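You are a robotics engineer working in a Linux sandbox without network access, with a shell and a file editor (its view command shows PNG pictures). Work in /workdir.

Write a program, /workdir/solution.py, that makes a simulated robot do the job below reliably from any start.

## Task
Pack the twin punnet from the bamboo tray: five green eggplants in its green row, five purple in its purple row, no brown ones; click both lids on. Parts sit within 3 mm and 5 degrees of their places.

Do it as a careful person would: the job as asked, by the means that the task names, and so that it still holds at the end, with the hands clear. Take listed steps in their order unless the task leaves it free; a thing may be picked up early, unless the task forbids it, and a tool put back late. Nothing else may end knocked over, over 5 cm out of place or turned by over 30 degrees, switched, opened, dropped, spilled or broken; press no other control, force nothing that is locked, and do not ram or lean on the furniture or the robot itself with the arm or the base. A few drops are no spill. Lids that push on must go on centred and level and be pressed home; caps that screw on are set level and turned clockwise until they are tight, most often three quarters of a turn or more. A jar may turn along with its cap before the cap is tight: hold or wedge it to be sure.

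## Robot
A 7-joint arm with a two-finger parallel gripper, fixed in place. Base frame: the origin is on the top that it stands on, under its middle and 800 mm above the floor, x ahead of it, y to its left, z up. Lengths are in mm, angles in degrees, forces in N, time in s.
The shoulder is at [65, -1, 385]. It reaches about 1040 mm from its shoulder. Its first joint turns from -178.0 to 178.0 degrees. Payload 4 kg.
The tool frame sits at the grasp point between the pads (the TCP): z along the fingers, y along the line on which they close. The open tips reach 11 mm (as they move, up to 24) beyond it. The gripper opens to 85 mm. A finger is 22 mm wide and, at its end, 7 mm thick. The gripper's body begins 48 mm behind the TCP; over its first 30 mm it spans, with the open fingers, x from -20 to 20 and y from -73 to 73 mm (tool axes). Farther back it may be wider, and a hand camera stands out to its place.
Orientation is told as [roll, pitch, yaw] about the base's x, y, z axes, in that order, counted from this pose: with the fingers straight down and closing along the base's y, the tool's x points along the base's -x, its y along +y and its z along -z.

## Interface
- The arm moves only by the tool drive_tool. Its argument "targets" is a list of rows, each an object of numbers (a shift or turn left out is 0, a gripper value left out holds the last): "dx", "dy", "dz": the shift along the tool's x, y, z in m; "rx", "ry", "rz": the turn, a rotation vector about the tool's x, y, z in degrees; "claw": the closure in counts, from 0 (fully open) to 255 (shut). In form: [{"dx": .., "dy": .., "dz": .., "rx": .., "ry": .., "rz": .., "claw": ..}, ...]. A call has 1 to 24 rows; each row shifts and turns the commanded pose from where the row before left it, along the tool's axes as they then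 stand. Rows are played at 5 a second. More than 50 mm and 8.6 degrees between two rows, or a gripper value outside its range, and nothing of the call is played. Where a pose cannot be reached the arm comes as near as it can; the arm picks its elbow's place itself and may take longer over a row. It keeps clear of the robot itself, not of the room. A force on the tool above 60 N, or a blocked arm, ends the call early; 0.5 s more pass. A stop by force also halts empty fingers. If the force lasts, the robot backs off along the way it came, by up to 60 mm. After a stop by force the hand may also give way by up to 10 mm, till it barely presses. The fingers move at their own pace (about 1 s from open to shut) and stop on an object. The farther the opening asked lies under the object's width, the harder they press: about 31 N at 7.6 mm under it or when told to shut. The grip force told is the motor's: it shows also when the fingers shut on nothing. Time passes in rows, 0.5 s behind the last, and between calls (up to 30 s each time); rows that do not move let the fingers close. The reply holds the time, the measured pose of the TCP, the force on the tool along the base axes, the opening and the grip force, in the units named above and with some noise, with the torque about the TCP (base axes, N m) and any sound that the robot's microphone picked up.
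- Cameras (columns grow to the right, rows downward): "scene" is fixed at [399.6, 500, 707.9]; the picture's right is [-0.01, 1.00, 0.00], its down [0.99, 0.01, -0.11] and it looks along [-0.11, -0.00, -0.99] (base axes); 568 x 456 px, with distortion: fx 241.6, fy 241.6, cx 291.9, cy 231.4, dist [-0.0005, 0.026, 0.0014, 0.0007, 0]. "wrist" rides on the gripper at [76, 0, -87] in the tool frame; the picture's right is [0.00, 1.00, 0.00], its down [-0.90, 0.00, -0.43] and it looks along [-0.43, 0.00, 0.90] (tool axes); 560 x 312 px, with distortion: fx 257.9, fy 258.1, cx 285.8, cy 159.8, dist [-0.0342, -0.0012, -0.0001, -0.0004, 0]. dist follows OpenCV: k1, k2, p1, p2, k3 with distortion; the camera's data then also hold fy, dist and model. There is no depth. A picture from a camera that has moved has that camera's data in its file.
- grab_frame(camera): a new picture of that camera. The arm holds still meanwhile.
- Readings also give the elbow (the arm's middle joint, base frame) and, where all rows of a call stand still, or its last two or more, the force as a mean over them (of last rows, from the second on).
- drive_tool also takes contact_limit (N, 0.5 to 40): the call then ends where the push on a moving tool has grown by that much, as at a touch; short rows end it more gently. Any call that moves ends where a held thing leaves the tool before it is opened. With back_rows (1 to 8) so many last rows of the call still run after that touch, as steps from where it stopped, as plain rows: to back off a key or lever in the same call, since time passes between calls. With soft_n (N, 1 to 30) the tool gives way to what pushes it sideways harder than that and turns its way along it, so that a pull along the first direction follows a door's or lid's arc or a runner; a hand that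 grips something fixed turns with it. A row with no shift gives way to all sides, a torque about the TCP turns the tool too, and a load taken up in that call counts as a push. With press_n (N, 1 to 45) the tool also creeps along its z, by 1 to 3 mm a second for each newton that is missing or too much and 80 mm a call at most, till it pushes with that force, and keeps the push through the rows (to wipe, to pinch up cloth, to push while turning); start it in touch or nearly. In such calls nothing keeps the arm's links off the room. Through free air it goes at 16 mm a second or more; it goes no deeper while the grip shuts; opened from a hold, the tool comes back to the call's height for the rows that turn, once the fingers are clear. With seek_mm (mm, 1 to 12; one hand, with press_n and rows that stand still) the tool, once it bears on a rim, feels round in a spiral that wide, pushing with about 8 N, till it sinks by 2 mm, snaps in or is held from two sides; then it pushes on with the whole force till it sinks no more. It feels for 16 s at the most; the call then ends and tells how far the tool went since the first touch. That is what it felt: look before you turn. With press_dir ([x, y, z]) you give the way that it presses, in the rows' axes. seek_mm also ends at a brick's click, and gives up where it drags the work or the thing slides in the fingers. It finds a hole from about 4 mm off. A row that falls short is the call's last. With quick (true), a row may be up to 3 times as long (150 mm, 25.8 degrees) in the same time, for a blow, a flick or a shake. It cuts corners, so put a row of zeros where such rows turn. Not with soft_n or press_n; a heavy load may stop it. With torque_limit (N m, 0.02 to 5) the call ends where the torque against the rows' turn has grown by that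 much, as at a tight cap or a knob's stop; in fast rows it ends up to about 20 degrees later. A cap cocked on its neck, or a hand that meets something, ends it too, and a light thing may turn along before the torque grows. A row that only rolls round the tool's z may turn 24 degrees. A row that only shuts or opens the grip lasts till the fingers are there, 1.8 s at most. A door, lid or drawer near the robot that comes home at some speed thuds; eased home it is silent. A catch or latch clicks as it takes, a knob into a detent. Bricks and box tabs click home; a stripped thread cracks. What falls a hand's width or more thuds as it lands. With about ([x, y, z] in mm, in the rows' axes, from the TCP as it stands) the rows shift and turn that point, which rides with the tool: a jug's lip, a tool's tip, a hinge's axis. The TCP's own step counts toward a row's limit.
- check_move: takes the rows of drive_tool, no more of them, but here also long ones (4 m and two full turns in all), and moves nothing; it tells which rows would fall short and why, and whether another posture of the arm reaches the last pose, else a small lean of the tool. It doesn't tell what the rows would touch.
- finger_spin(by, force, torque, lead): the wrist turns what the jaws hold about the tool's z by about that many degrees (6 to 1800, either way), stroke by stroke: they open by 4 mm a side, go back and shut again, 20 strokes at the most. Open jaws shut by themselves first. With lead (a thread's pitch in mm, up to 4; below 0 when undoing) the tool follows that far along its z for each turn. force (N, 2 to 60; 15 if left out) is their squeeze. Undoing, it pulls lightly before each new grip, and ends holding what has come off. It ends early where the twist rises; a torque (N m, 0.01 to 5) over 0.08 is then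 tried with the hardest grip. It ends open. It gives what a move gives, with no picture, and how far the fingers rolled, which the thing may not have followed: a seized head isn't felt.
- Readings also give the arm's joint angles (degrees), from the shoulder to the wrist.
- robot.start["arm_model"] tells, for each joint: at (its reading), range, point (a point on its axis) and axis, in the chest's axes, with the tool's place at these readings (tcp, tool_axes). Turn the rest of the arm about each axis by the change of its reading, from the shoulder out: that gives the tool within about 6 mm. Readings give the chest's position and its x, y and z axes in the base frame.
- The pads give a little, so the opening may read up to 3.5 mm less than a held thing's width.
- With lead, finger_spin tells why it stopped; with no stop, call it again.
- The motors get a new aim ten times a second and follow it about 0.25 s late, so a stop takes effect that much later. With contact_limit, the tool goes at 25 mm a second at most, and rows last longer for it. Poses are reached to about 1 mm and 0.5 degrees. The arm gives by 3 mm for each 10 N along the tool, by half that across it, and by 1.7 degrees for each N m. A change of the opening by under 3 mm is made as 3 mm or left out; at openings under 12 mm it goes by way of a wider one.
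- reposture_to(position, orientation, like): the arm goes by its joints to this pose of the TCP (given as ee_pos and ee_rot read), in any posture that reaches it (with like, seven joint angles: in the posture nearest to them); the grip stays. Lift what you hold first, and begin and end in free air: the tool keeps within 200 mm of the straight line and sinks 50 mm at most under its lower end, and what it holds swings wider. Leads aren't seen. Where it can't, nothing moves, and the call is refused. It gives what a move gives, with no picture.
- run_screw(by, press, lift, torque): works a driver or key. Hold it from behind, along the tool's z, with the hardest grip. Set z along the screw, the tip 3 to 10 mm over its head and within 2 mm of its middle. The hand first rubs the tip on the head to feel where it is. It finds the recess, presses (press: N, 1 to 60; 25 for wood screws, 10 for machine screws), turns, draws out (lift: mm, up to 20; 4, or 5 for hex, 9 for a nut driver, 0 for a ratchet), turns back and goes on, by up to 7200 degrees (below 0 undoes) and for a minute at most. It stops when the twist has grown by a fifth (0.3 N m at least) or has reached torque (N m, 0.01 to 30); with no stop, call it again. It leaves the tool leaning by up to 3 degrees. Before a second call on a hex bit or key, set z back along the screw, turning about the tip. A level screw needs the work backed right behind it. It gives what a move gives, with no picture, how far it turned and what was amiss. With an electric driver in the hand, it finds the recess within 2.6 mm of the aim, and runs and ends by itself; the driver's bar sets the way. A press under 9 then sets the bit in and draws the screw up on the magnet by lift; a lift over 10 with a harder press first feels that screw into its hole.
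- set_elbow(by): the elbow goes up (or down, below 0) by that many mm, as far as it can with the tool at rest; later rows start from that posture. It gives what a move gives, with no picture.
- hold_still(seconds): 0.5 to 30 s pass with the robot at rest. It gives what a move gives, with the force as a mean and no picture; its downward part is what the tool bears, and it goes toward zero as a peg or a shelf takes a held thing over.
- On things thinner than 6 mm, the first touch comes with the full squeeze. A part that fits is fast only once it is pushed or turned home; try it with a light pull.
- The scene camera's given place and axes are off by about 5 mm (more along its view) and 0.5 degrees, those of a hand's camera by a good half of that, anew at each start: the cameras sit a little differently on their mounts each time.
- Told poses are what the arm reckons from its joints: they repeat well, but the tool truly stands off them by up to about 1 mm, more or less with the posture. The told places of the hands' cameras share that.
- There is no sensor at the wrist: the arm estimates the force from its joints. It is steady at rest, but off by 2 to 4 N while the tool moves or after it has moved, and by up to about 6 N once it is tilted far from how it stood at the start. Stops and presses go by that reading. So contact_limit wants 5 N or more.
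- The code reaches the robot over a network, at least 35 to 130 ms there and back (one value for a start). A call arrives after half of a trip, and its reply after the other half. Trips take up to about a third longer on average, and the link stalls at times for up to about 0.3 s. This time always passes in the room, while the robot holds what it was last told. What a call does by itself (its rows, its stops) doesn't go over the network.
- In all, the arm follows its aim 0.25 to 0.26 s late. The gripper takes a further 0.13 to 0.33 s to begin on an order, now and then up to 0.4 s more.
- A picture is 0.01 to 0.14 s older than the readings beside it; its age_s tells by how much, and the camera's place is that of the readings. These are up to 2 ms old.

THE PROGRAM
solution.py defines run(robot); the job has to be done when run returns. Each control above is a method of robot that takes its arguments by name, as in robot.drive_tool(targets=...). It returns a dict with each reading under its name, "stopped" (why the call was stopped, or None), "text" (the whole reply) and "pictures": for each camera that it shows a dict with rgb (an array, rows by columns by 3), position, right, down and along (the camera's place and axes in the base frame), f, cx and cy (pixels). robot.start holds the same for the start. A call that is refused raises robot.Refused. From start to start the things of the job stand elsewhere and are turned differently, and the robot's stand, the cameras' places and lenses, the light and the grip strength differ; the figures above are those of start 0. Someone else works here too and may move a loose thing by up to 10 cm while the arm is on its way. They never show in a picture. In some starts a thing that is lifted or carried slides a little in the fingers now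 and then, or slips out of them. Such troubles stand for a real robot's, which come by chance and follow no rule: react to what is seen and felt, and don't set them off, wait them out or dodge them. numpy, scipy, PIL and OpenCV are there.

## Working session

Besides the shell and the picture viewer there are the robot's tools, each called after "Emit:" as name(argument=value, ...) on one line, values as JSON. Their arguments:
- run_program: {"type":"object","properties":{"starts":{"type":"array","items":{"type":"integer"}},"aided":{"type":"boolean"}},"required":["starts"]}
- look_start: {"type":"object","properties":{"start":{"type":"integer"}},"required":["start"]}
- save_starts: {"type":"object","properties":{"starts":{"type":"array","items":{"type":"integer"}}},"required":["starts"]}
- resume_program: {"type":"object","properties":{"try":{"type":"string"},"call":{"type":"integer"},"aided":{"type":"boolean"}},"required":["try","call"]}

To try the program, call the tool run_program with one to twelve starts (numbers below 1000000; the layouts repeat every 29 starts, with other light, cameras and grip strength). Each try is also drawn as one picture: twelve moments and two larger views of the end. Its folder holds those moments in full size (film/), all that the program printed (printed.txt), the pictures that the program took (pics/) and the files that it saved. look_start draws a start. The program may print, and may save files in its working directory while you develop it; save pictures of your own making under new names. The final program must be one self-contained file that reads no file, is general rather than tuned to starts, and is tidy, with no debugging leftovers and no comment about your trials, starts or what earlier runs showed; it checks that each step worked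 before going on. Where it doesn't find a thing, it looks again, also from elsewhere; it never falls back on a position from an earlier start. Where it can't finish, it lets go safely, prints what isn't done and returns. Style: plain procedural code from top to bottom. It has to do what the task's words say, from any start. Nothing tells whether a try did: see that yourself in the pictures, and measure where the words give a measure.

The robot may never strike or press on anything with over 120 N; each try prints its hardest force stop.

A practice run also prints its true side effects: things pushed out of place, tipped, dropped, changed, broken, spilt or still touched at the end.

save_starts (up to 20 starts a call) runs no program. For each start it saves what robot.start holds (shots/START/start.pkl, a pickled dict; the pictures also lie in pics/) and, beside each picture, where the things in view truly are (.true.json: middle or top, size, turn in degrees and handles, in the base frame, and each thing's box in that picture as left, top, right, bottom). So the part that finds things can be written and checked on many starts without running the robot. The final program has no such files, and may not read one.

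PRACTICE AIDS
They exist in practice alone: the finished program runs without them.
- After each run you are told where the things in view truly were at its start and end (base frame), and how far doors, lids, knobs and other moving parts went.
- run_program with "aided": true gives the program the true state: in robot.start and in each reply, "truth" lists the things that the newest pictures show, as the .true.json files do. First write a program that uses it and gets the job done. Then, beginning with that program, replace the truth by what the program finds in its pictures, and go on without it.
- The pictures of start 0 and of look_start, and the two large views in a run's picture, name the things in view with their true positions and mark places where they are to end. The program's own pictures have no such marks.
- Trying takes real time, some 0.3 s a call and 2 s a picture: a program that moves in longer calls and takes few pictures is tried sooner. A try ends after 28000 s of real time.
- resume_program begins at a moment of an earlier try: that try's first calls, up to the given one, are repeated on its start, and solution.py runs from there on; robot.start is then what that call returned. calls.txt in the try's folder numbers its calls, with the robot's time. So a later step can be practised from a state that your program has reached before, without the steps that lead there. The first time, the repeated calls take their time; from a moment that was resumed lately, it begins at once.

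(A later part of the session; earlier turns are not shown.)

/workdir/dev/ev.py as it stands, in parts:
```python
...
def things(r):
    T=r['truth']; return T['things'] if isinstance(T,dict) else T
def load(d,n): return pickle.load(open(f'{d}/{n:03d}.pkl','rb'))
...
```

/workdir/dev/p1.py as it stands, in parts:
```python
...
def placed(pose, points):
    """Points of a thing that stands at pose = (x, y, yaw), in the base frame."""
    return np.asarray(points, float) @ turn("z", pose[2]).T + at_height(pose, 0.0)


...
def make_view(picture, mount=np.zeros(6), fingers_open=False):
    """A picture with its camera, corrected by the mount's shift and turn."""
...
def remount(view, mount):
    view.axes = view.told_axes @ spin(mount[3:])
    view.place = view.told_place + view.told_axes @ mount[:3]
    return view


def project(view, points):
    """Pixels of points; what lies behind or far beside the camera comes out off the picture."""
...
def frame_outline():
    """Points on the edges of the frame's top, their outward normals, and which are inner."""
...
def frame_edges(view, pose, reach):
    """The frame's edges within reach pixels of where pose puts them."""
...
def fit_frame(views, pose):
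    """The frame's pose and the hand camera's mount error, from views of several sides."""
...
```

```bash
cd /workdir && cat dev/p2.py; cat dev/tail.py; cat dev/build.sh
```

```text
# ---------------------------------------------------------------- moving

def tool_axes(yaw, lean=0.0):
    """Fingers down at yaw; a lean swings them toward the camera's side and lifts the camera."""
    return turn("z", yaw) @ FINGERS_DOWN @ turn("y", lean)


def turn_between(before, after):
    return Rotation.from_matrix(before.T @ after).as_rotvec(degrees=True)


def in_reach(place, axes):
    return WRIST_NEAREST < np.linalg.norm(place - WRIST_LENGTH * axes[:, 2] - SHOULDER) < WRIST_FARTHEST


def stand_clearance(place, axes):
    hull = place + HAND_HULL @ axes.T
    return np.linalg.norm(hull - np.clip(hull, *STAND_PLATE), axis=1).min()


def take_note(arm, reply):
    arm.place = np.array(reply["ee_pos"], float)
    arm.axes = turn("xyz", reply["ee_rot"]) @ FINGERS_DOWN
    arm.width, arm.force, arm.stopped = reply["width"], np.array(reply["ft_force"]), reply.get("stopped")
    arm.grip = reply["grip_force"]  #DEV
    arm.clicks += sum(any(sound in line for sound in ("snap", "click"))
                      for line in reply.get("text", "").splitlines() if line.startswith("heard"))


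def drive(arm, rows, **options):
    for first in range(0, len(rows), 24):
        take_note(arm, arm.robot.drive_tool(targets=rows[first:first + 24], **options))
        if arm.stopped:
            break


def claw_for(opening):
    return int(round(np.interp(opening, [0, 18, 32, 41.9, 52.4, 68.4, 85], [255, 200, 160, 130, 100, 50, 0])))


def set_fingers(arm, opening):
    drive(arm, [{"claw": claw_for(opening)}] * 2)


def yaw_and_tilt(place, axes):
    """Axes as a yaw, counted within the wrist's half turn to either side, and a tilt."""
    swing = Rotation.align_vectors([axes[:, 2]], [-UP])[0].as_matrix()
    level = swing.T @ axes
    yaw = np.degrees(np.arctan2(-level[1, 0], -level[0, 0]))
    untwisted = bearing(place) - 180
    return np.r_[untwisted + wrap(yaw - untwisted), turn_between(level, axes)]


def way_between(start, end, step):
    """Poses (place, axes) along a straight way, at most step mm and a row's turn apart."""
    first, last = yaw_and_tilt(*start), yaw_and_tilt(*end)
    count = int(np.ceil(max(np.linalg.norm(end[0] - start[0]) / step, np.linalg.norm(last - first) / 7.5, 1)))
    return [(place, tool_axes(angles[0]) @ spin(angles[1:]))
            for place, angles in zip(np.linspace(start[0], end[0], count + 1), np.linspace(first, last, count + 1))]


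def rows_to(arm, place, axes, step):
    way = way_between((arm.aim, arm.aim_axes), (place, axes), step)
    return [dict(zip(("dx", "dy", "dz", "rx", "ry", "rz"),
                     np.r_[(there - here) @ before / 1000, turn_between(before, after)].tolist()))
            for (here, before), (there, after) in zip(way, way[1:])]


def move(arm, place, axes, step=40.0, opening=None):
    """Go straight through free air; tells whether the tool arrived."""
    for _ in range(3):
        rows = rows_to(arm, place, axes, step) + [{}]
        if opening is not None:
            rows[0]["claw"] = claw_for(opening)
        drive(arm, rows)
        miss, twist = arm.place - place, turn_between(axes, arm.axes)
        log("  move", place, miss, twist, arm.width, arm.force, arm.stopped)  #DEV
        if not arm.stopped and np.linalg.norm(miss) < 1.5 and np.linalg.norm(twist) < 1.2:
            arm.aim, arm.aim_axes = place + 0.3 * miss, axes @ spin(0.25 * twist)
            return True
        arm.aim, arm.aim_axes = arm.place, arm.axes
        if arm.stopped and "left the tool" not in arm.stopped:
            break
    return False


def rise(arm, z, step=20.0):
    return arm.place[2] > z - 1 or move(arm, at_height(arm.aim, z), arm.aim_axes, step)


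def travel(arm, place, axes, opening):
    """Go to a pose above the things; where the straight way is out of reach, turn over the punnet."""
    rise(arm, 100)
    if not all(in_reach(*pose) for pose in way_between((arm.aim, arm.aim_axes), (place, axes), 20)[1:]):
        for pose in ((arm.aim, arm.aim_axes), (place, axes)):
            move(arm, at_height(arm.punnet, 200), tool_axes(yaw_and_tilt(*pose)[0]))
    return move(arm, place, axes, opening=opening)


def glide(arm, z, limit, step=4.0):
    """Go straight down or up to z, but no farther than a touch of limit N; tells whether it touched."""
    drive(arm, rows_to(arm, at_height(arm.aim, z), arm.aim_axes, step), contact_limit=limit)
    arm.aim = at_height(arm.aim, arm.place[2] if arm.stopped else z)
    log("  sink", z, arm.place, arm.width, arm.force, arm.clicks, (arm.stopped or "")[:60])  #DEV
    return bool(arm.stopped)


def swing_to(arm, place, yaw):
    """Go by the joints to a high, upright pose, with the elbow up."""
    twist = wrap(yaw - bearing(place) + 180)
    take_note(arm, arm.robot.reposture_to(position=place.tolist(), orientation=[0.0, 0.0, float(wrap(yaw))],
                                          like=[float(bearing(place)), 35, 0, 95, 0, 50, float(twist)]))
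    arm.aim, arm.aim_axes = arm.place, arm.axes


# ---------------------------------------------------------------- looking

def look(arm):
    picture = arm.robot.grab_frame(camera="wrist")["pictures"]["wrist"]
    picture = dict(picture, position=arm.place + arm.axes @ CAMERA_PLACE)
    keep(arm, picture)  #DEV
    return make_view(picture, arm.mount, fingers_open=arm.width > OPEN - 3)


def view_pose(target, yaw, lean, distance):
    """The pose that shows target just above the picture's middle, clear of the fingers."""
    axes = tool_axes(yaw, lean)
    sight = axes @ turn("y", 8 - CAMERA_SLANT) @ UP
    return target - distance * sight - axes @ CAMERA_PLACE, axes


def look_at(arm, spot, side, lean, distance):
    """A view of a spot in the punnet's frame, or as near to it as the hand gets when turned by side."""
    for share in (1.0, 0.8, 0.6, 0.4):
        pose = view_pose(placed(arm.punnet, share * np.array(spot)), arm.punnet[2] + side, lean, distance)
        if in_reach(*pose):
            travel(arm, *pose, OPEN)
            break
    return look(arm)


def search_punnet(arm):
    """The punnet's rough pose: from the scene camera, else from a sweep with the hand's."""
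    pose, score = spot_punnet(make_view(arm.robot.start["pictures"]["scene"]), SHOULDER, 850)
    if score > 0.6:
        yield pose
    for direction in (90, 45, 0, -45, -90):
        above = placed((*SHOULDER[:2], direction), (420, 0, 400))
        swing_to(arm, above, direction - 180)
        scene = make_view(arm.robot.grab_frame(camera="scene")["pictures"]["scene"])
        for view in (look(arm), scene):
            pose, score = spot_punnet(view, SHOULDER, 850)
            if score > 0.6:
                yield pose


def find_punnet(arm):
    """Measure the punnet from all round, and with it how the hand's camera sits."""
    for rough in search_punnet(arm):
        swing_to(arm, view_pose(at_height(rough, 15), rough[2] - 270, 0, 360)[0], rough[2] - 270)
        set_fingers(arm, OPEN)
        views = [look(arm)]
        arm.punnet, score = spot_punnet(views[0], rough, 150, 3.0)
        if score < 0.5:
            continue
        for across, side, lean, distance in ((0, -270, 0, 230), (0, -180, 0, 330), (0, -180, 0, 210),
                                             (0, -90, 0, 230), (-170, -90, 25, 380), (0, -90, 25, 280),
                                             (200, -90, 25, 360)):
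            views.append(look_at(arm, (across, 0, 15), side, lean, distance))
        punnet, mount, support = fit_frame(views, arm.punnet)
        log("punnet", punnet, mount, support)  #DEV
        if support > 50:
            arm.punnet, arm.mount = punnet, mount
            return
    raise RuntimeError("the punnet was not found")


def over_punnet(arm, point):
    return bool(np.all(np.abs(relative(arm.punnet, point)[:2]) < FRAME_INNER))


# ---------------------------------------------------------------- eggplants

def cell_middle(arm, colour, index):
    return placed(arm.punnet, (colour * ROW_OFFSET, (index - 2) * CELL_PITCH, EGG_IN_CELL))


def survey_eggs(arm, colours):
    """The loose eggplants of these colours on and about the tray."""
    for spot, side, lean, distance in (((200, 0, 0), -90, 25, 360), ((150, 0, 0), -180, 10, 420),
                                       ((100, 0, 0), -270, 15, 440), ((-100, 0, 0), -90, 25, 440)):
        view = look_at(arm, spot, side, lean, distance)
        eggs = spot_eggs(view, placed(arm.punnet, (100, 0, 0)), 350)
        eggs = [egg for egg in eggs if egg.colour in colours and not over_punnet(arm, egg.place)]
        log("survey", [(egg.colour, relative(arm.punnet, egg.place)[:2].round().tolist()) for egg in eggs])  #DEV
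        if eggs:
            return eggs
    raise RuntimeError("no more eggplants of the right colour were found")


def egg_hold(middle, axes):
    """Where the tool holds an eggplant by its equator, with the fingertips just below that."""
    place = middle - axes @ (np.clip(-28 * axes[2, 0], -6, 6), 0, EGG_IN_HAND)
    lowest = (place + FINGERTIPS @ axes.T)[:, 2].min()
    return place + max(0.0, middle[2] - 3.3 - lowest) * UP


def egg_approach(arm, middle, side):
    """The hand's yaw and lean for an eggplant: upright, or leaning out as little as will reach."""
    for yaw, lean in [(arm.punnet[2] + side, 0)] + [(bearing(middle) - 180, lean) for lean in range(0, 31, 2)]:
        axes = tool_axes(yaw, lean)
        if all(in_reach(egg_hold(middle, axes) + height * UP, axes) for height in (0, 60)):
            return yaw, lean
    raise RuntimeError("an eggplant lies out of reach")


def meeting_point(origins, rays):
    across = [np.eye(3) - np.outer(ray, ray) for ray in rays]
    point = np.linalg.solve(sum(across), sum(a @ origin for a, origin in zip(across, origins)))
    return point, max(np.linalg.norm(a @ (point - origin)) for a, origin in zip(across, origins))


def aim_at_egg(arm, middle, colour, axes):
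    """Look at an eggplant from above and from just over the grasp; its middle, or None if it is gone."""
    place = egg_hold(middle, axes)
    origins, rays = [], []
    for go, hover in ((travel, at_height(place - 50 * unit(at_height(axes[:, 0], 0)), 102)), (move, place + 32 * UP)):
        if not go(arm, hover, axes, opening=48):
            return None
        view = look(arm)
        ray, share = outline_egg(view, middle, 7, colour)
        log("aim", share, on_level(view.place, ray, middle[2]))  #DEV
        if share < 0.5:
            return None
        if not rays:
            level = EGG_ON_TRAY if lies_on_bamboo(view, middle) else EGG_ON_TABLE
        origins.append(view.place)
        rays.append(ray)
        middle = on_level(view.place, ray, level)
    point, gap = meeting_point(origins, rays)
    log("meet", point, gap, level)  #DEV
    if gap > 1.2 or abs(level - point[2]) > 6:
        return None
    return np.mean([on_level(origin, ray, level) for origin, ray in zip(origins, rays)], axis=0)


def holds_egg(arm):
    return 29.8 < arm.width < 38


def shift_egg(arm, middle, taking, cell, giving):
    """Take an eggplant with the hand's axes at taking and set it into the cell with them at giving.

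    Tells whether it stayed in the hand all the way.
    """
    place = egg_hold(middle, taking)
    move(arm, place + 30 * UP, taking, opening=48)
    carried = not glide(arm, place[2], 9, step=5)
    if carried:
        set_fingers(arm, 28)
        log("gripped", middle, arm.place, arm.width, arm.grip)  #DEV
        look(arm)  #DEV
        goal = cell - giving @ ((middle - arm.place) @ arm.axes)
        way = [(place + 10 * UP, taking), (goal + 10 * UP, giving)]
        if apart(middle, cell) > 8:
            way[:1] = [(at_height(place, 100), taking), (at_height(goal, 100), giving)]
        carried = all(holds_egg(arm) and move(arm, *pose, step=25) for pose in way)
        if holds_egg(arm):
            log("held")  #DEV
            look(arm)  #DEV
            glide(arm, goal[2] - 3, 6, step=3)
            glide(arm, arm.place[2], 20)
        carried = carried and holds_egg(arm)
        set_fingers(arm, 38)
        set_fingers(arm, 46)
    rise(arm, 85, step=10)
    return carried


def egg_in_cell(arm, cell, colour):
    """Look straight down into a cell; gives its eggplant's middle and stalk, or None."""
    axes = tool_axes(arm.punnet[2] - 90)
    travel(arm, at_height(cell - 60 * axes[:, 0], 102), axes, 48)
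    view = look(arm)
    ray, share = outline_egg(view, cell, 7)
    middle = on_level(view.place, ray, EGG_IN_CELL)
    stalk, match = egg_axis(view, middle, colour)
    log("egg", share, relative((*cell[:2], arm.punnet[2]), middle)[:2], np.degrees(np.arccos(stalk[2])), match)  #DEV
    return (middle, stalk) if share > 0.4 and match > 0.6 else None


def seat_egg(arm, cell, colour):
    """Check that an eggplant stands in this cell, and set it straight if it is off centre or tipped."""
    upright = tool_axes(arm.punnet[2] - 90)
    for rounds_left in range(5, -1, -1):
        egg = egg_in_cell(arm, cell, colour)
        if egg is None:
            return False
        middle, stalk = egg
        tilt = np.degrees(np.arccos(stalk[2]))
        if (apart(middle, cell) < 2.4 and tilt < 9.5) or not rounds_left:
            return True
        righting = unit(np.cross(stalk, UP)) * (min(tilt, 15) if tilt > 7 else 0)
        shift_egg(arm, middle, spin(-righting / 2) @ upright, cell, spin(righting / 2) @ upright)


def pack_egg(arm, egg, side, cell):
    """One go at bringing an eggplant to a cell; tells whether it stands there."""
    yaw, lean = egg_approach(arm, egg.place, side)
    middle = aim_at_egg(arm, egg.place, egg.colour, tool_axes(yaw, lean))
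    return (middle is not None
            and shift_egg(arm, middle, tool_axes(yaw, lean), cell, tool_axes(arm.punnet[2] - 90, lean))
            and seat_egg(arm, cell, egg.colour))


def fill_rows(arm):
    eggs, failures = [], 0
    while any(arm.empty.values()):
        eggs = [egg for egg in eggs if arm.empty[egg.colour]]
        eggs = eggs or survey_eggs(arm, [colour for colour, cells in arm.empty.items() if cells])
        egg = eggs.pop(int(np.argmin([relative(arm.punnet, egg.place)[0] for egg in eggs])))
        cell = cell_middle(arm, egg.colour, arm.empty[egg.colour][0])
        log("== egg", egg.colour, egg.place, "to", cell)  #DEV
        if pack_egg(arm, egg, -90 - 45 * (failures % 4), cell):
            arm.empty[egg.colour].pop(0)
            failures = 0
        else:
            eggs, failures = [], failures + 1
            log("!! egg failed")  #DEV
            if failures > 7:
                raise RuntimeError("an eggplant could not be brought to its cell")


# ---------------------------------------------------------------- lids

def seat_of(arm, colour):
    """Where the sticker of this row's lid is when that lid is home."""
    return placed(arm.punnet, (colour * ROW_OFFSET, 0, LID_SEATED_TOP))


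def survey_lids(arm):
    """The outermost lid on the table, as its sticker's middle and its axes."""
    for spot, side, lean, distance in (((-170, 0, 0), -90, 25, 380), ((-170, 0, 0), -180, 0, 400),
                                       ((-170, 0, 0), -270, 25, 380), ((-100, -120, 0), -90, 25, 460),
                                       ((100, 0, 0), -90, 25, 460)):
        view = look_at(arm, spot, side, lean, distance)
        stickers = [s for s in spot_stickers(view, LID_HEIGHT) if not over_punnet(arm, s[0])]
        log("stickers", [(relative(arm.punnet, s[0])[:2].round().tolist(), round(s[2], 2)) for s in stickers])  #DEV
        if stickers:
            middle, yaw, _ = max(stickers, key=lambda sticker: apart(sticker[0], SHOULDER))
            yaw = max((yaw, yaw + 90), key=lambda across: wall_evidence(view, middle, across))
            return middle, turn("z", arm.punnet[2] + wrap(yaw - arm.punnet[2], 180))
    raise RuntimeError("no lid was found")


def lid_grasp(middle, axes, side, lean, shift):
    """The pose that takes a lid across, shift mm from its middle, with the fingertips on its walls."""
    tool = axes @ tool_axes(side, lean)
    return middle + axes @ (0, shift, -LID_GRIP_DEPTH) - 20 * tool[:, 2], tool


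def plan_lid_grasp(middle, axes, parking, failed):
    """The plainest grasp that is in reach, clear of the stand and has not failed, as (side, lean, shift)."""
    def awkwardness(option):
        side, lean, shift = option
        twist = wrap(np.degrees(np.arctan2(axes[1, 0], axes[0, 0])) + side - bearing(middle) + 180)
        return lean + abs(shift) / 2 + 8 * (side != -90) + max(0, abs(twist) - 125)

    options = [(side, lean, shift) for side in (-90, -270) for lean in range(0, 51, 5)
               for shift in (0, 25, -25, 50, -50, 75, -75)]
    for option in sorted(options, key=lambda option: awkwardness(option) + 15 * failed.count(option)):
        place, tool = lid_grasp(middle, axes, *option)
        way = way_between((place + 110 * UP, tool), (place, tool), 20)
        if option[1:] != (0, 0):
            way += way_between((place, tool), lid_grasp(*parking, *option), 20)
        if all(in_reach(*pose) and stand_clearance(*pose) > 12 for pose in way):
            return option
    raise RuntimeError("a lid lies out of reach")


def in_picture(view, point):
    return bool(np.all(np.abs(project(view, point) - view.lens[:2, 2]) < view.lens[:2, 2] - 35))


def take_lid(arm, middle, axes, grasp):
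    """Look at the lid from just over the grasp and grip it; gives its pose, or None if that failed."""
    place, tool = lid_grasp(middle, axes, *grasp)
    if not (travel(arm, place + 110 * UP, tool, 68) and move(arm, place + 45 * UP, tool, step=25)):
        return None
    view = look(arm)
    lid = sticker_near(view, middle, axes, [0, 1, 5]) if in_picture(view, middle) else (middle, axes)
    if lid is None:
        return None
    log("lid seen", lid[0] - middle, turn_between(axes, lid[1]))  #DEV
    place, tool = lid_grasp(*lid, *grasp)
    if not move(arm, place + 25 * UP, tool, step=15) or glide(arm, place[2], 9, step=5):
        return None
    set_fingers(arm, LID_GRIP)
    log("lid gripped", arm.place, arm.width, arm.grip)  #DEV
    view = look(arm)
    if in_picture(view, middle) and sticker_near(view, *lid, [0, 1, 5], arm.width / LID_WIDTH) is None:
        return None
    return lid


def park_lid(arm, parking, grasp):
    """Slide the gripped lid just over the table to where the hand can take it upright."""
    place, tool = lid_grasp(*parking, *grasp)
    rise(arm, arm.place[2] + 4)
    if move(arm, place + 4 * UP, tool, step=15):
        glide(arm, place[2], 8)


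def let_go_of_lid(arm, opening):
    set_fingers(arm, opening)
    rise(arm, 125, step=8)


def carry_lid(arm, middle, axes, seat):
    """Carry the gripped lid over its row, centre and level it there, and lower it onto the collar."""
    in_hand, turned = (middle - arm.place) @ arm.axes, arm.axes.T @ axes
    level = turn("z", arm.punnet[2])
    rise(arm, 122, step=15)
    for height in (50, 22):
        for _ in range(3):
            tool = level @ turned.T
            move(arm, seat + height * UP - tool @ in_hand, tool, step=20)
            expected = arm.place + arm.axes @ in_hand, arm.axes @ turned
            lid = sticker_near(look(arm), *expected, [0, 1, 2, 3, 5], arm.width / LID_WIDTH)
            if lid is None or np.linalg.norm(lid[0] - expected[0]) > 20:
                log("!! lid lost")  #DEV
                return
            log("lid held", height, (lid[0] - seat) @ level, turn_between(level, lid[1]), arm.width, arm.grip)  #DEV
            if np.linalg.norm(lid[0] - expected[0]) < 2 and np.abs(turn_between(expected[1], lid[1])).max() < 1.5:
                break
            in_hand, turned = (lid[0] - arm.place) @ arm.axes, arm.axes.T @ lid[1]
    glide(arm, max((seat - tool @ in_hand)[2] + 2, seat[2] + 16), 7, step=2)
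    look(arm)  #DEV
    glide(arm, arm.place[2], 20)


def press_lid(arm, seat):
    """Press on the lid's top with the fingertips until it clicks; tells whether it did."""
    clicks = arm.clicks
    for limit in (20, 28, 36):
        move(arm, seat + (TIP_REACH + 10) * UP, tool_axes(arm.punnet[2] - 90), step=20, opening=20)
        glide(arm, seat[2] + TIP_REACH - 14, limit, step=2)
        if arm.clicks > clicks:
            break
    return arm.clicks > clicks


def lid_on_row(arm, seat):
    """The sticker's place and the lid's turn against their places, in the punnet's frame."""
    level = turn("z", arm.punnet[2])
    move(arm, seat + 75 * UP, tool_axes(arm.punnet[2] - 90), opening=68)
    lid = sticker_near(look(arm), seat, level, [0, 1, 2, 3, 5])
    log("lid on row", lid and ((lid[0] - seat) @ level, turn_between(level, lid[1])))  #DEV
    return lid


def close_row(arm, colour):
    seat = seat_of(arm, colour)
    parking = placed(arm.punnet, (-106, -30, LID_HEIGHT)), turn("z", arm.punnet[2])
    failed = []
    for _ in range(10):
        middle, axes = survey_lids(arm)
        grasp = plan_lid_grasp(middle, axes, parking, failed)
        log("== lid", colour, middle, grasp)  #DEV
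        lid = take_lid(arm, middle, axes, grasp)
        if lid and grasp[1:] == (0, 0):
            carry_lid(arm, *lid, seat)
            let_go_of_lid(arm, 56)
            if lid_on_row(arm, seat):
                press_lid(arm, seat)
                lid_on_row(arm, seat)
                return
        else:
            if lid:
                park_lid(arm, parking, grasp)
            else:
                failed.append(grasp)
            let_go_of_lid(arm, 68)
    raise RuntimeError("a lid could not be put on")


# ---------------------------------------------------------------- the job

def run(robot):
    arm = SimpleNamespace(robot=robot, mount=np.zeros(6), punnet=None, clicks=0,
                          empty={GREEN: list(range(5)), PURPLE: list(range(5))}, open=[GREEN, PURPLE])
    take_note(arm, robot.start)
    arm.aim, arm.aim_axes = arm.place, arm.axes
    try:
        find_punnet(arm)
        fill_rows(arm)
        while arm.open:
            close_row(arm, arm.open[0])
            arm.open.pop(0)
    except (RuntimeError, robot.Refused) as trouble:
        print("Stopped:", trouble)
    rise(arm, 200)
    look(arm)  #DEV
    for colour, name in COLOUR_NAME.items():
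        if arm.empty[colour]:
            print(f"Not done: the {name} row lacks {len(arm.empty[colour])} eggplants.")
        if colour in arm.open:
            print(f"Not done: the {name} row's lid is not clicked on.")


import pickle
np.set_printoptions(suppress=True, precision=1, linewidth=200)
DEV = SimpleNamespace(n=0, truth=None, arm=None, file=None)
def log(*a):
    a = [(" ".join(map(str, x)) if isinstance(x, tuple) and len(x) == 2 and isinstance(x[0], np.ndarray) else x) for x in a]
    DEV.file.write(" ".join(f"{x:.2f}" if isinstance(x, float) else str(x) for x in a) + "\n"); DEV.file.flush()
def keep(arm, picture):
    DEV.arm = arm
    pickle.dump(dict(picture=picture, ee=(arm.place, arm.axes), width=arm.width, mount=arm.mount, punnet=arm.punnet, truth=DEV.truth), open(f"{DEV.n:03d}.pkl", "wb"))
    near = ""
    if DEV.truth is not None and arm.punnet is not None and arm.place[2] < 140:
        T = DEV.truth["things"] if isinstance(DEV.truth, dict) else DEV.truth
        near = [(t["name"][-3:], t["centre"], t["yaw"], t["tilt"]) for t in T if t["name"] != "twin punnet" and apart(t["centre"], arm.place) < 20]
    log("  pic", DEV.n, "call", DEV.calls, near); DEV.n += 1
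class Spy:
    def __init__(s, r): s.r = r; s.start = r.start; s.Refused = r.Refused; DEV.calls = 0
    def __getattr__(s, name):
        def f(**k):
            DEV.calls += 1
            out = getattr(s.r, name)(**k)
            if name == "grab_frame": DEV.truth = out.get("truth")
            for l in out.get("text", "").splitlines():
                if l.startswith("heard"): log("  ##", l)
            return out
        return f
real_run = run
def run(robot):
    DEV.file = open("log.txt", "w")
    real_run(Spy(robot))
cd /workdir
if [ "$1" = final ]; then cat dev/p1.py dev/p2.py | grep -v '#DEV' > solution.py; else cat dev/p1.py dev/p2.py dev/tail.py > solution.py; fi
python3 -c "import ast;ast.parse(open('solution.py').read())"; python3 -m pyflakes solution.py 2>/dev/null; wc -l solution.py
```

```bash
cd /workdir && ls runs | tail -15; ls runs/014_start116 | head -30; head -80 runs/014_start116/log.txt; cat runs/014_start116/printed.txt
```

```text
013_start108
013_start13
013_start2
014_start101
014_start108
014_start109
014_start110
014_start111
014_start112
014_start113
014_start114
014_start115
014_start116
014_start117
014_start118
000.pkl
001.pkl
002.pkl
003.pkl
004.pkl
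005.pkl
006.pkl
007.pkl
008.pkl
009.pkl
010.pkl
011.pkl
012.pkl
013.pkl
014.pkl
015.pkl
016.pkl
017.pkl
018.pkl
019.pkl
020.pkl
021.pkl
022.pkl
023.pkl
024.pkl
025.pkl
026.pkl
027.pkl
028.pkl
029.pkl
  pic 0 call 3 
  move [377.7 338.6 148.2] [0.7 0.5 0.4] [0.1 0.  0.3] 85.10 [ 0.3 -0.5 -0.6] None
  pic 1 call 5 
  move [399.  350.  243.5] [-0.2 -0.1 -0.2] [ 0.2 -0.  -0.1] 85.10 [ 0.2  0.7 -0.6] None
  pic 2 call 7 
  move [373.5 324.4 129.1] [ 0.5  0.3 -0.4] [-0.   0.2  0. ] 85.10 [ 0.8 -0.8  0.7] None
  pic 3 call 9 []
  move [387.7 328.7 148.2] [0.2 0.4 0.4] [-0.4  0.2  0. ] 85.10 [-0.4  1.7 -0.2] None
  pic 4 call 11 
  move [320.8 155.3 281.4] [-0.4  0.4  0.3] [-0.3 -0.   0.2] 85.10 [-0.8  0.1 -0.4] None
  pic 5 call 13 
  move [431.6 284.8 182.3] [0.1 0.4 0.1] [-0.1  0.   0.2] 85.10 [ 0.8  0.1 -1.2] None
  pic 6 call 15 
  move [580.3 419.  261.6] [-0.8  0.   0.6] [-0.2 -0.   0.2] 85.10 [-0.3  1.2 -0.7] None
  pic 7 call 17 
punnet [383.3 330.5  44.9] [ 0.9  5.3 -1.3  0.6  0.5  0.3] 62.75
  move [581.2 415.2 246.6] [-0.2  0.1  0.4] [-0.1 -0.   0.1] 85.10 [-0.5 -0.4 -0.9] None
  pic 8 call 19 
survey [(1, [132.0, 98.0]), (1, [246.0, 112.0]), (1, [209.0, -73.0]), (1, [138.0, 39.0]), (1, [205.0, -16.0]), (-1, [265.0, -12.0]), (-1, [152.0, -81.0]), (-1, [189.0, 106.0]), (-1, [198.0, 46.0]), (-1, [142.0, -24.0])]
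== egg 1 [407.4 492.7  23. ] to [465.2 292.1  30. ]
  move [442.6 457.2 102. ] [ 0.3 -0.6 -0.5] [ 0.1 -0.3 -0. ] 47.30 [ 0.   0.2 -0.4] None
  pic 9 call 21 [('ant', [457.0, 456.0, 24.0], 44.0, 3)]
aim 1.00 [411.2 492.   23. ]
  move [407.4 492.7  76. ] [-0.5 -0.4 -0.3] [ 0.1 -0.3 -0. ] 47.30 [-0.2  0.4  0.1] None
  pic 10 call 23 [('ant', [412.0, 492.0, 24.0], -17.0, 3)]
aim 1.00 [413.4 490.   23. ]
meet [410.4 492.8  30.4] 0.05 23.00
!! egg failed
  move [407.2 492.6 100. ] [-0.1  0.3  0. ] [ 0.1 -0.1 -0. ] 47.30 [-1.1 -0.4  0.5] None
  move [581.2 415.2 246.6] [ 0.5 -0.8  0. ] [-0.1  0.  -0.2] 85.10 [ 0.   1.  -0.8] None
  pic 11 call 26 
survey [(1, [132.0, 98.0]), (1, [246.0, 112.0]), (1, [209.0, -73.0]), (1, [139.0, 39.0]), (1, [205.0, -16.0]), (-1, [265.0, -12.0]), (-1, [152.0, -81.0]), (-1, [190.0, 107.0]), (-1, [198.0, 46.0]), (-1, [142.0, -24.0])]
== egg 1 [407.6 492.7  23. ] to [465.2 292.1  30. ]
  move [407.5 442.7 102. ] [-0.4 -0.2  0.1] [ 0.2  0.1 -0. ] 47.30 [-0.8 -1.3 -0.6] None
  pic 12 call 28 []
aim 1.00 [412.2 492.4  23. ]
  move [407.6 492.7  76. ] [-0.3 -0.   0.3] [ 0.   0.1 -0.1] 47.30 [-0.4 -0.3 -0.4] None
  pic 13 call 30 [('ant', [412.0, 492.0, 24.0], -17.0, 3)]
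aim 1.00 [412.1 489.1  23. ]
meet [411.9 493.5  31.4] 0.05 23.00
!! egg failed
  move [407.5 492.7 100. ] [-0.2 -0.1  0.5] [ 0.   0.2 -0.1] 47.30 [ 0.3 -0.7 -1.3] None
  move [581.2 415.2 246.6] [ 1.1 -0.8  0.2] [-0.   0.2 -0.2] 85.10 [-0.3  0.2 -0.9] None
  pic 14 call 33 
survey [(1, [132.0, 98.0]), (1, [246.0, 112.0]), (1, [209.0, -74.0]), (1, [139.0, 39.0]), (1, [205.0, -16.0]), (-1, [265.0, -12.0]), (-1, [152.0, -81.0]), (-1, [198.0, 46.0]), (-1, [189.0, 106.0]), (-1, [142.0, -25.0])]
== egg 1 [407.6 492.5  23. ] to [465.2 292.1  30. ]
  move [372.2 457.2 102. ] [-0.2  0.1  0.1] [ 0.1  0.1 -0. ] 47.30 [ 0.4 -1.  -0.5] None
  pic 15 call 35 []
aim 1.00 [412.9 492.   23. ]
  move [407.6 492.5  76. ] [-0.2  0.2 -0.9] [ 0.2 -0.  -0. ] 47.30 [-0.2 -0.2  0.2] None
  pic 16 call 37 [('ant', [412.0, 492.0, 24.0], -17.0, 3)]
aim 1.00 [410.7 489.9  23. ]
meet [413.3 492.7  30.6] 0.02 23.00
!! egg failed
  move [407.5 492.6 100. ] [0.1 0.6 0.4] [ 0.2  0.1 -0. ] 47.30 [ 1.1 -0.8 -0.8] None
  move [581.2 415.2 246.6] [-0.6 -0.1 -0.5] [ 0.  -0.2 -0. ] 85.10 [-0.8  0.9 -1.5] None
  pic 17 call 40 
survey [(1, [132.0, 98.0]), (1, [246.0, 112.0]), (1, [209.0, -73.0]), (1, [138.0, 39.0]), (1, [205.0, -16.0]), (-1, [265.0, -12.0]), (-1, [152.0, -81.0]), (-1, [189.0, 107.0]), (-1, [198.0, 46.0]), (-1, [142.0, -24.0])]
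== egg 1 [407.3 492.7  23. ] to [465.2 292.1  30. ]
  move [357.3 492.8 102. ] [-0.8  0.8  0.3] [-0.2  0.3  0.2] 47.30 [-0.6 -0.7 -0.8] None
  pic 18 call 42 []
aim 1.00 [413.2 491.9  23. ]
  move [407.3 492.7  76. ] [-0.2  0.1 -0.2] [ 0.1 -0.2  0.2] 47.30 [-1.3 -0.4 -1.1] None
  pic 19 call 44 [('ant', [412.0, 492.0, 24.0], -17.0, 3)]
aim 1.00 [409.8 491.5  23. ]
meet [413.9 491.7  31.4] 0.24 23.00
!! egg failed
  move [407.3 492.8 100. ] [ 0.2 -0.3 -0.2] [ 0.1 -0.   0. ] 47.30 [-0.2 -0.1 -0.9] None
  move [581.2 415.2 246.6] [-0.4  0.3 -0.9] [0.2 0.  0.3] 85.10 [ 1.  -0.3 -2. ] None
  pic 20 call 47 
survey [(1, [132.0, 98.0]), (1, [246.0, 112.0]), (1, [209.0, -73.0]), (1, [139.0, 39.0]), (1, [205.0, -16.0]), (-1, [152.0, -81.0]), (-1, [265.0, -12.0]), (-1, [198.0, 46.0]), (-1, [189.0, 106.0]), (-1, [142.0, -24.0])]
== egg 1 [407.4 492.7  23. ] to [465.2 292.1  30. ]
  move [442.7 457.2 102. ] [0.2 0.3 0.8] [ 0.  0. -0.] 47.30 [-0.4 -0.6 -0.6] None
  pic 21 call 49 [('ant', [457.0, 456.0, 24.0], 44.0, 3)]
aim 1.00 [411.4 492.3  23. ]
  move [407.4 492.7  76. ] [-0.1  0.5 -0.2] [ 0.  0. -0.] 47.30 [ 0.2 -0.6 -0.1] None
  pic 22 call 51 [('ant', [412.0, 492.0, 24.0], -17.0, 3)]
aim 1.00 [413.6 490.   23. ]
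meet [410.5 493.1  30.8] 0.04 23.00
!! egg failed
Stopped: an eggplant could not be brought to its cell
Not done: the green row lacks 5 eggplants.
Not done: the green row's lid is not clicked on.
Not done: the purple row lacks 5 eggplants.
Not done: the purple row's lid is not clicked on.
```

```bash
cd /workdir && cat dev/ev.py dev/sum.py dev/mont.py; grep -n "== lid" runs/014_start117/log.txt
```

```text
import sys,re,glob,pickle;sys.path.insert(0,'/workdir/dev')
from p1 import *
np.set_printoptions(suppress=True,precision=1,linewidth=200)
def things(r):
    T=r['truth']; return T['things'] if isinstance(T,dict) else T
def load(d,n): return pickle.load(open(f'{d}/{n:03d}.pkl','rb'))
def view(r): return make_view(r['picture'],r['mount'],r['width']>82)
def egg_near(r,p): return min([t for t in things(r) if 'egg' in t['name']],key=lambda t:apart(t['centre'],p))
def events(d):
    L=open(d+'/log.txt').read().splitlines();n=None;tag=None;out=[]
    for l in L:
        m=re.match(r'  pic (\d+)',l)
        if m:
            n=int(m[1])
            if tag: out.append((tag,n,None));tag=None
        elif l.startswith('gripped'): tag='grip'
        elif l.startswith('held'): tag='held'
        elif l.startswith('egg '): out.append(('check',n,l))
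    return out
if __name__=='__main__':
  A=[]
  for d in sorted(glob.glob(f'/workdir/runs/{sys.argv[1]}_start*')):
    o=d.split('/')[-1];g=None
    for tag,n,l in events(d):
        r=load(d,n);p,R=r['ee']
        if tag=='grip': t=egg_near(r,p);g=(t['centre']-p)@R
        if tag=='held':
            t=egg_near(r,p);h=(t['centre']-p)@R
            if np.linalg.norm(h-g)>1.8 or t['tilt']>5: o+=f" [slide {n} {h-g} tilt {t['tilt']}]"
        if tag=='check':
            q=p+60*R[:,0];t=egg_near(r,q);P=r['punnet']
            rel=relative(P,t['centre']);cell=np.array([np.sign(rel[0])*31,np.round(rel[1]/42.5)*42.5])
            v=[float(x) for x in re.findall(r'-?[\d.]+',l)]
            e=np.array(v[1:3])-(rel[:2]-cell);A.append(np.r_[np.sign(rel[0]),v[0],e,rel[:2]-cell])
            if np.hypot(*v[1:3])>2.2 or np.linalg.norm(e)>2 or t['tilt']>4: o+=f" ({n}{'GP'[int(rel[0]<0)]} sh{v[0]} seen{np.array(v[1:3])} true{rel[:2]-cell} t{t['tilt']})"
    print(o)
  A=np.array(A);np.set_printoptions(precision=2)
  for c in (1,-1): print(c,A[A[:,0]==c,1:].mean(0),A[A[:,0]==c,1:].std(0),A[A[:,0]==c,1].min())
import sys,re,glob,os,pickle
sys.path.insert(0,'/workdir/dev')
from ev import *
for d in sorted(glob.glob(f'/workdir/runs/{sys.argv[1]}_start*'),key=lambda d:int(d.split('start')[-1])):
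    L=open(d+'/log.txt').read()
    P=open(d+'/printed.txt').read().strip()
    r=pickle.load(open(sorted(glob.glob(d+'/*.pkl'))[-1],'rb'));o=''
    if r['truth']:
        T=things(r);pu=[t for t in T if t['name']=='twin punnet']
        if pu:
            Q=(*pu[0]['centre'][:2],round(r['punnet'][2]/45)*45);E=[]
            for t in T:
                rel=relative(Q,t['centre'])
                if 'trimmed' in t['name'] and abs(rel[0])<60: E.append((np.hypot(abs(rel[0])-31,wrap(rel[1],42.5)),t['tilt']))
                if 'lid' in t['name']: o+=f" L{np.hypot(abs(rel[0])-31,rel[1]):.0f}/{rel[2]:.0f}/{t['tilt']}"
            o+=f" E{len(E)} {max([e[0] for e in E]+[0]):.1f} t{max([e[1] for e in E]+[0])}"
    print(d.split('start')[-1],'eggs',L.count('== egg'),'grips',len(re.findall('^gripped',L,re.M)),'!!',L.count('!! '),'lids',' '.join(x.replace(' ','').replace('(-90,0,0)','U') for x in re.findall(r'== lid.*(\(.*\))',L)),'held',L.count('lid held'),re.findall('## heard: (.*)',L),'left',L.count('left the tool'),o,P[:100].replace('\n','|'))
import sys,pickle,cv2,numpy as np,os
def load(f):
    if f.endswith('pkl'):
        r=pickle.load(open(f,'rb'))
        if 'pictures' in r: r=list(r['pictures'].values())[0]
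        if 'picture' in r: r=r['picture']
        return np.array(r['rgb'])[...,::-1].copy()
    return cv2.imread(f)
out=sys.argv[1];k=float(sys.argv[2]);nc=int(sys.argv[3]);ims=[]
crop=[int(x) for x in os.environ['CROP'].split(',')] if 'CROP' in os.environ else None
for f in sys.argv[4:]:
    im=load(f)
    if crop: im=im[crop[1]:crop[3],crop[0]:crop[2]]
    im=cv2.resize(im,None,fx=k,fy=k,interpolation=cv2.INTER_CUBIC)
    cv2.putText(im,'/'.join(f.split('/')[-2:]).replace('.pkl','').replace('start','s'),(5,14),0,0.45,(0,255,255),1);ims.append(im)
H=max(i.shape[0] for i in ims);W=max(i.shape[1] for i in ims)
ims=[cv2.copyMakeBorder(i,0,H-i.shape[0],0,W-i.shape[1],0) for i in ims]
while len(ims)%nc: ims.append(np.zeros_like(ims[0]))
cv2.imwrite(out,np.vstack([np.hstack(ims[i:i+nc]) for i in range(0,len(ims),nc)]))
278:== lid 1 [307.4 226.1  41. ] (-90, 0, 0)
310:== lid -1 [202.4 186.7  41. ] (-90, 15, 0)
326:== lid -1 [324.6 237.   41. ] (-90, 0, 0)
334:== lid -1 [269.4 232.6  41. ] (-90, 5, 0)
350:== lid -1 [325.2 236.3  41. ] (-90, 5, 0)
366:== lid -1 [326.3 236.2  41. ] (-90, 5, 0)
382:== lid -1 [325.1 236.7  41. ] (-90, 5, 0)
398:== lid -1 [326.  236.5  41. ] (-90, 5, 0)
414:== lid -1 [325.6 235.9  41. ] (-90, 5, 0)
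430:== lid -1 [325.6 237.7  41. ] (-90, 5, 0)
446:== lid -1 [325.1 236.2  41. ] (-90, 5, 0)
```

```bash
cd /workdir && grep -h "^punnet" runs/01[234]_start*/log.txt; sed -n 318,345p runs/014_start117/log.txt; cat > dev/cal.py <<'E'
import sys;sys.path.insert(0,'/workdir/dev')
from ev import *
d=sys.argv[1]
R=[load(d,i) for i in range(8)]
print([t for t in things(R[0]) if 'punnet' in t['name'] and 'lid' not in t['name']])
views=[make_view(r['picture'],np.zeros(6),True) for r in R]
P,M,s=fit_frame(views,R[1]['punnet']);print(R[1]['punnet'],P,M,s)
ims=[]
for v in views:
    remount(v,M);im=cv2.resize(v.rgb[...,::-1].astype(np.uint8),None,fx=1.5,fy=1.5,interpolation=cv2.INTER_CUBIC)
    pts,px,ac=frame_edges(v,P,2)
    for p in project(v,placed(P,frame_outline()[0])): cv2.circle(im,tuple(int(x) for x in (p+0.5)*1.5),1,(0,0,255),-1)
    for p in px: cv2.circle(im,tuple(int(x) for x in (p+0.5)*1.5),1,(0,255,0),-1)
    ims.append(im)
cv2.imwrite('/workdir/dev/a.png',np.vstack([np.hstack(ims[i:i+2]) for i in range(0,8,2)]))
E
python3 dev/cal.py runs/014_start116
```

```text
punnet [413.6 366.5  48.2] [ 1.9  1.5 -0.1 -0.3  0.5 -3.1] 125.66
punnet [343.4 296.7  44.9] [-0.2  1.4 -6.4 -0.   0.   0.1] 123.54
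punnet [502.7 -33.1  -0.1] [-4.9  0.5 -1.7  0.3  0.   0.2] 124.18
punnet [379.3 332.5  44.9] [ 0.5 -0.2  0.3 -0.2 -0.3  0.2] 128.04
punnet [343.8 367.8  45.1] [-0.3  0.3 -5.3 -0.3 -0.   0.1] 117.18
punnet [414.2 367.6  45.1] [-1.8  1.5  0.6  0.1  0.4 -0. ] 115.82
punnet [308.1 261.8  44.9] [ 1.   0.6  6.5  0.1 -0.1  0.1] 114.46
punnet [552.3  17.   -0.1] [-1.4  2.8  4.   0.3  0.1 -0. ] 124.07
punnet [502.9  66.7  -0.1] [ 2.4  0.3  1.7 -0.  -0.2  0. ] 124.00
punnet [378.9 332.8  45.1] [ 2.4  0.5 -2.3 -0.1 -0.2 -0.3] 120.75
punnet [502.3 -33.4  -0.1] [ 1.   1.8 -1.8 -0.2  0.4  0.1] 118.00
punnet [343.8 297.5  44.9] [-0.3  0.   3.2 -0.2 -0.   0. ] 120.50
punnet [342.7 298.1  45. ] [ 0.7  2.1 -3.6 -0.1 -0.2  0.1] 106.25
punnet [378.8 332.1  45.1] [ 3.7 -1.8 -6.6 -0.1  0.2  0.1] 111.00
punnet [379.  332.4  44.9] [ 0.2  1.1 -3.  -0.   0.  -0.1] 118.88
punnet [503.3  67.    0. ] [ 1.2 -1.9 -3.9  0.  -0.1 -0. ] 111.38
punnet [413.8 366.1  45. ] [ 1.4  2.6 -0.2 -0.1  0.   0.1] 122.38
punnet [502.7 -33.1  -0.1] [-4.8  0.6 -1.8  0.4 -0.   0.3] 123.75
punnet [502.9  66.8   0. ] [ 2.4  0.7  1.8  0.1 -0.2 -0. ] 124.12
punnet [503.3  67.   -0. ] [ 0.9 -1.6 -3.8  0.1 -0.  -0. ] 113.75
punnet [379.4 403.   45. ] [ 1.6  2.1  4.4 -0.3 -0.1  0.3] 108.00
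punnet [503.2  67.1  -0.1] [-0.7 -1.7  1.7  0.1  0.1  0. ] 122.50
punnet [379.2 332.2  45. ] [-0.7  1.1 -0.7 -0.1 -0.1 -0.4] 122.25
punnet [378.8 332.9  45. ] [ 1.   0.2  0.7 -0.2 -0.1 -0. ] 124.25
punnet [343.7 367.9  45. ] [ 0.4 -0.5  6.4 -0.1 -0.  -0.1] 116.50
punnet [379.5 332.8  45. ] [-2.2 -1.3  1.8 -0.1 -0.   0.2] 116.38
punnet [378.6 333.   44.9] [-1.  -2.9 -0.6 -0.2  0.3 -0.1] 119.12
punnet [383.3 330.5  44.9] [ 0.9  5.3 -1.3  0.6  0.5  0.3] 62.75
punnet [379.4 332.2  44.8] [ 2.7  0.9  1.2 -0.1 -0.2 -0.1] 115.62
punnet [503.6 -33.3  -0. ] [-1.4 -2.3  2.4 -0.2  0.2  0.1] 117.12
  pic 72 call 268 [('lid', [202.0, 187.0, 21.0], -125.0, 0)]
  move [207.4 183.9  54.4] [ 0.3 -0.1  0.1] [0.  0.1 0.2] 48.30 [ 0.5  0.5 -2.3] None
  move [329.  232.5  54.3] [ 0.3 -0.   0.2] [-0.1  0.1 -0. ] 48.30 [-0.3  0.7 -1. ] None
  sink 50.32 [328.9 232.3  50.7] 48.30 [0.8 0.6 0.2] 1 
  move [329.1 232.5 125. ] [ 0.2 -0.3  0. ] [-0.   0.1 -0.1] 67.80 [ 0.4  1.3 -2.9] None
  move [316.7 154.  266.4] [-0.  -0.1 -0.4] [-0.1 -0.2 -0.1] 85.10 [ 1.   1.6 -2.4] None
  pic 73 call 275 
stickers [([-106.0, -29.0], np.float64(0.98))]
== lid -1 [324.6 237.   41. ] (-90, 0, 0)
  move [324.6 237.  161. ] [-0.2 -0.2  0.4] [-0.1  0.  -0.1] 67.80 [ 1.7  1.6 -0.3] None
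  move [324.6 237.   96. ] [-0.3 -0.1 -0.4] [-0.   0.1  0. ] 67.80 [1.4 0.8 0.5] None
  pic 74 call 278 []
  move [324.5 237.  125. ] [-0.   0.1  0.3] [-0.1 -0.   0.1] 67.80 [ 2.3  0.7 -0.8] None
  move [316.7 154.  266.4] [-0.  -0.2 -0.3] [ 0.1  0.1 -0. ] 85.10 [ 1.6  1.5 -1.3] None
  pic 75 call 282 
stickers [([-148.0, 7.0], np.float64(0.98))]
== lid -1 [269.4 232.6  41. ] (-90, 5, 0)
  move [270.6 231.4 160.9] [-0.6  0.1  0.6] [ 0.2 -0.  -0.1] 67.80 [1.3 0.2 0.3] None
  move [270.6 231.4  95.9] [-0.1  0.  -0.1] [ 0.2  0.1 -0.1] 67.80 [1.2 1.4 0.2] None
  pic 76 call 285 [('lid', [269.0, 233.0, 21.0], -134.0, 0)]
lid seen [ 0.3 -0.1  0. ] [ 0.   0.  -0.3]
  move [270.9 231.2  75.9] [-0.1 -0.7  0.3] [0.1 0.  0.1] 67.80 [ 0.6  1.3 -0.7] None
  sink 50.92 [271.2 231.3  50.8] 67.80 [0.4 1.3 0.8] 1 
lid gripped [271.3 231.3  51.4] 48.30 3.80
  pic 77 call 289 [('lid', [269.0, 233.0, 21.0], -134.0, 0)]
  move [270.8 231.   55.4] [ 0.5  0.2 -0.2] [0.1 0.  0.1] 48.30 [ 0.9  0.9 -2.2] None
  move [326.6 235.   54.9] [ 0.4 -0.6  0.2] [ 0.1 -0.  -0.1] 48.30 [-2.   0.8 -0.9] None
  sink 50.92 [326.7 234.8  51.6] 48.30 [-0.7  0.5  1.2] 1 
[{'name': 'twin punnet', 'centre': [379.0, 332.0, 18.0], 'size': [119.0, 227.0, 17.0], 'yaw': -135.0, 'tilt': 0, 'foot_top_z': [9.0, 26.0]}]
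[382.7 333.7  45. ] [383.3 330.5  44.9] [ 0.9  5.3 -1.3  0.6  0.5  0.3] 62.74999999999999
```

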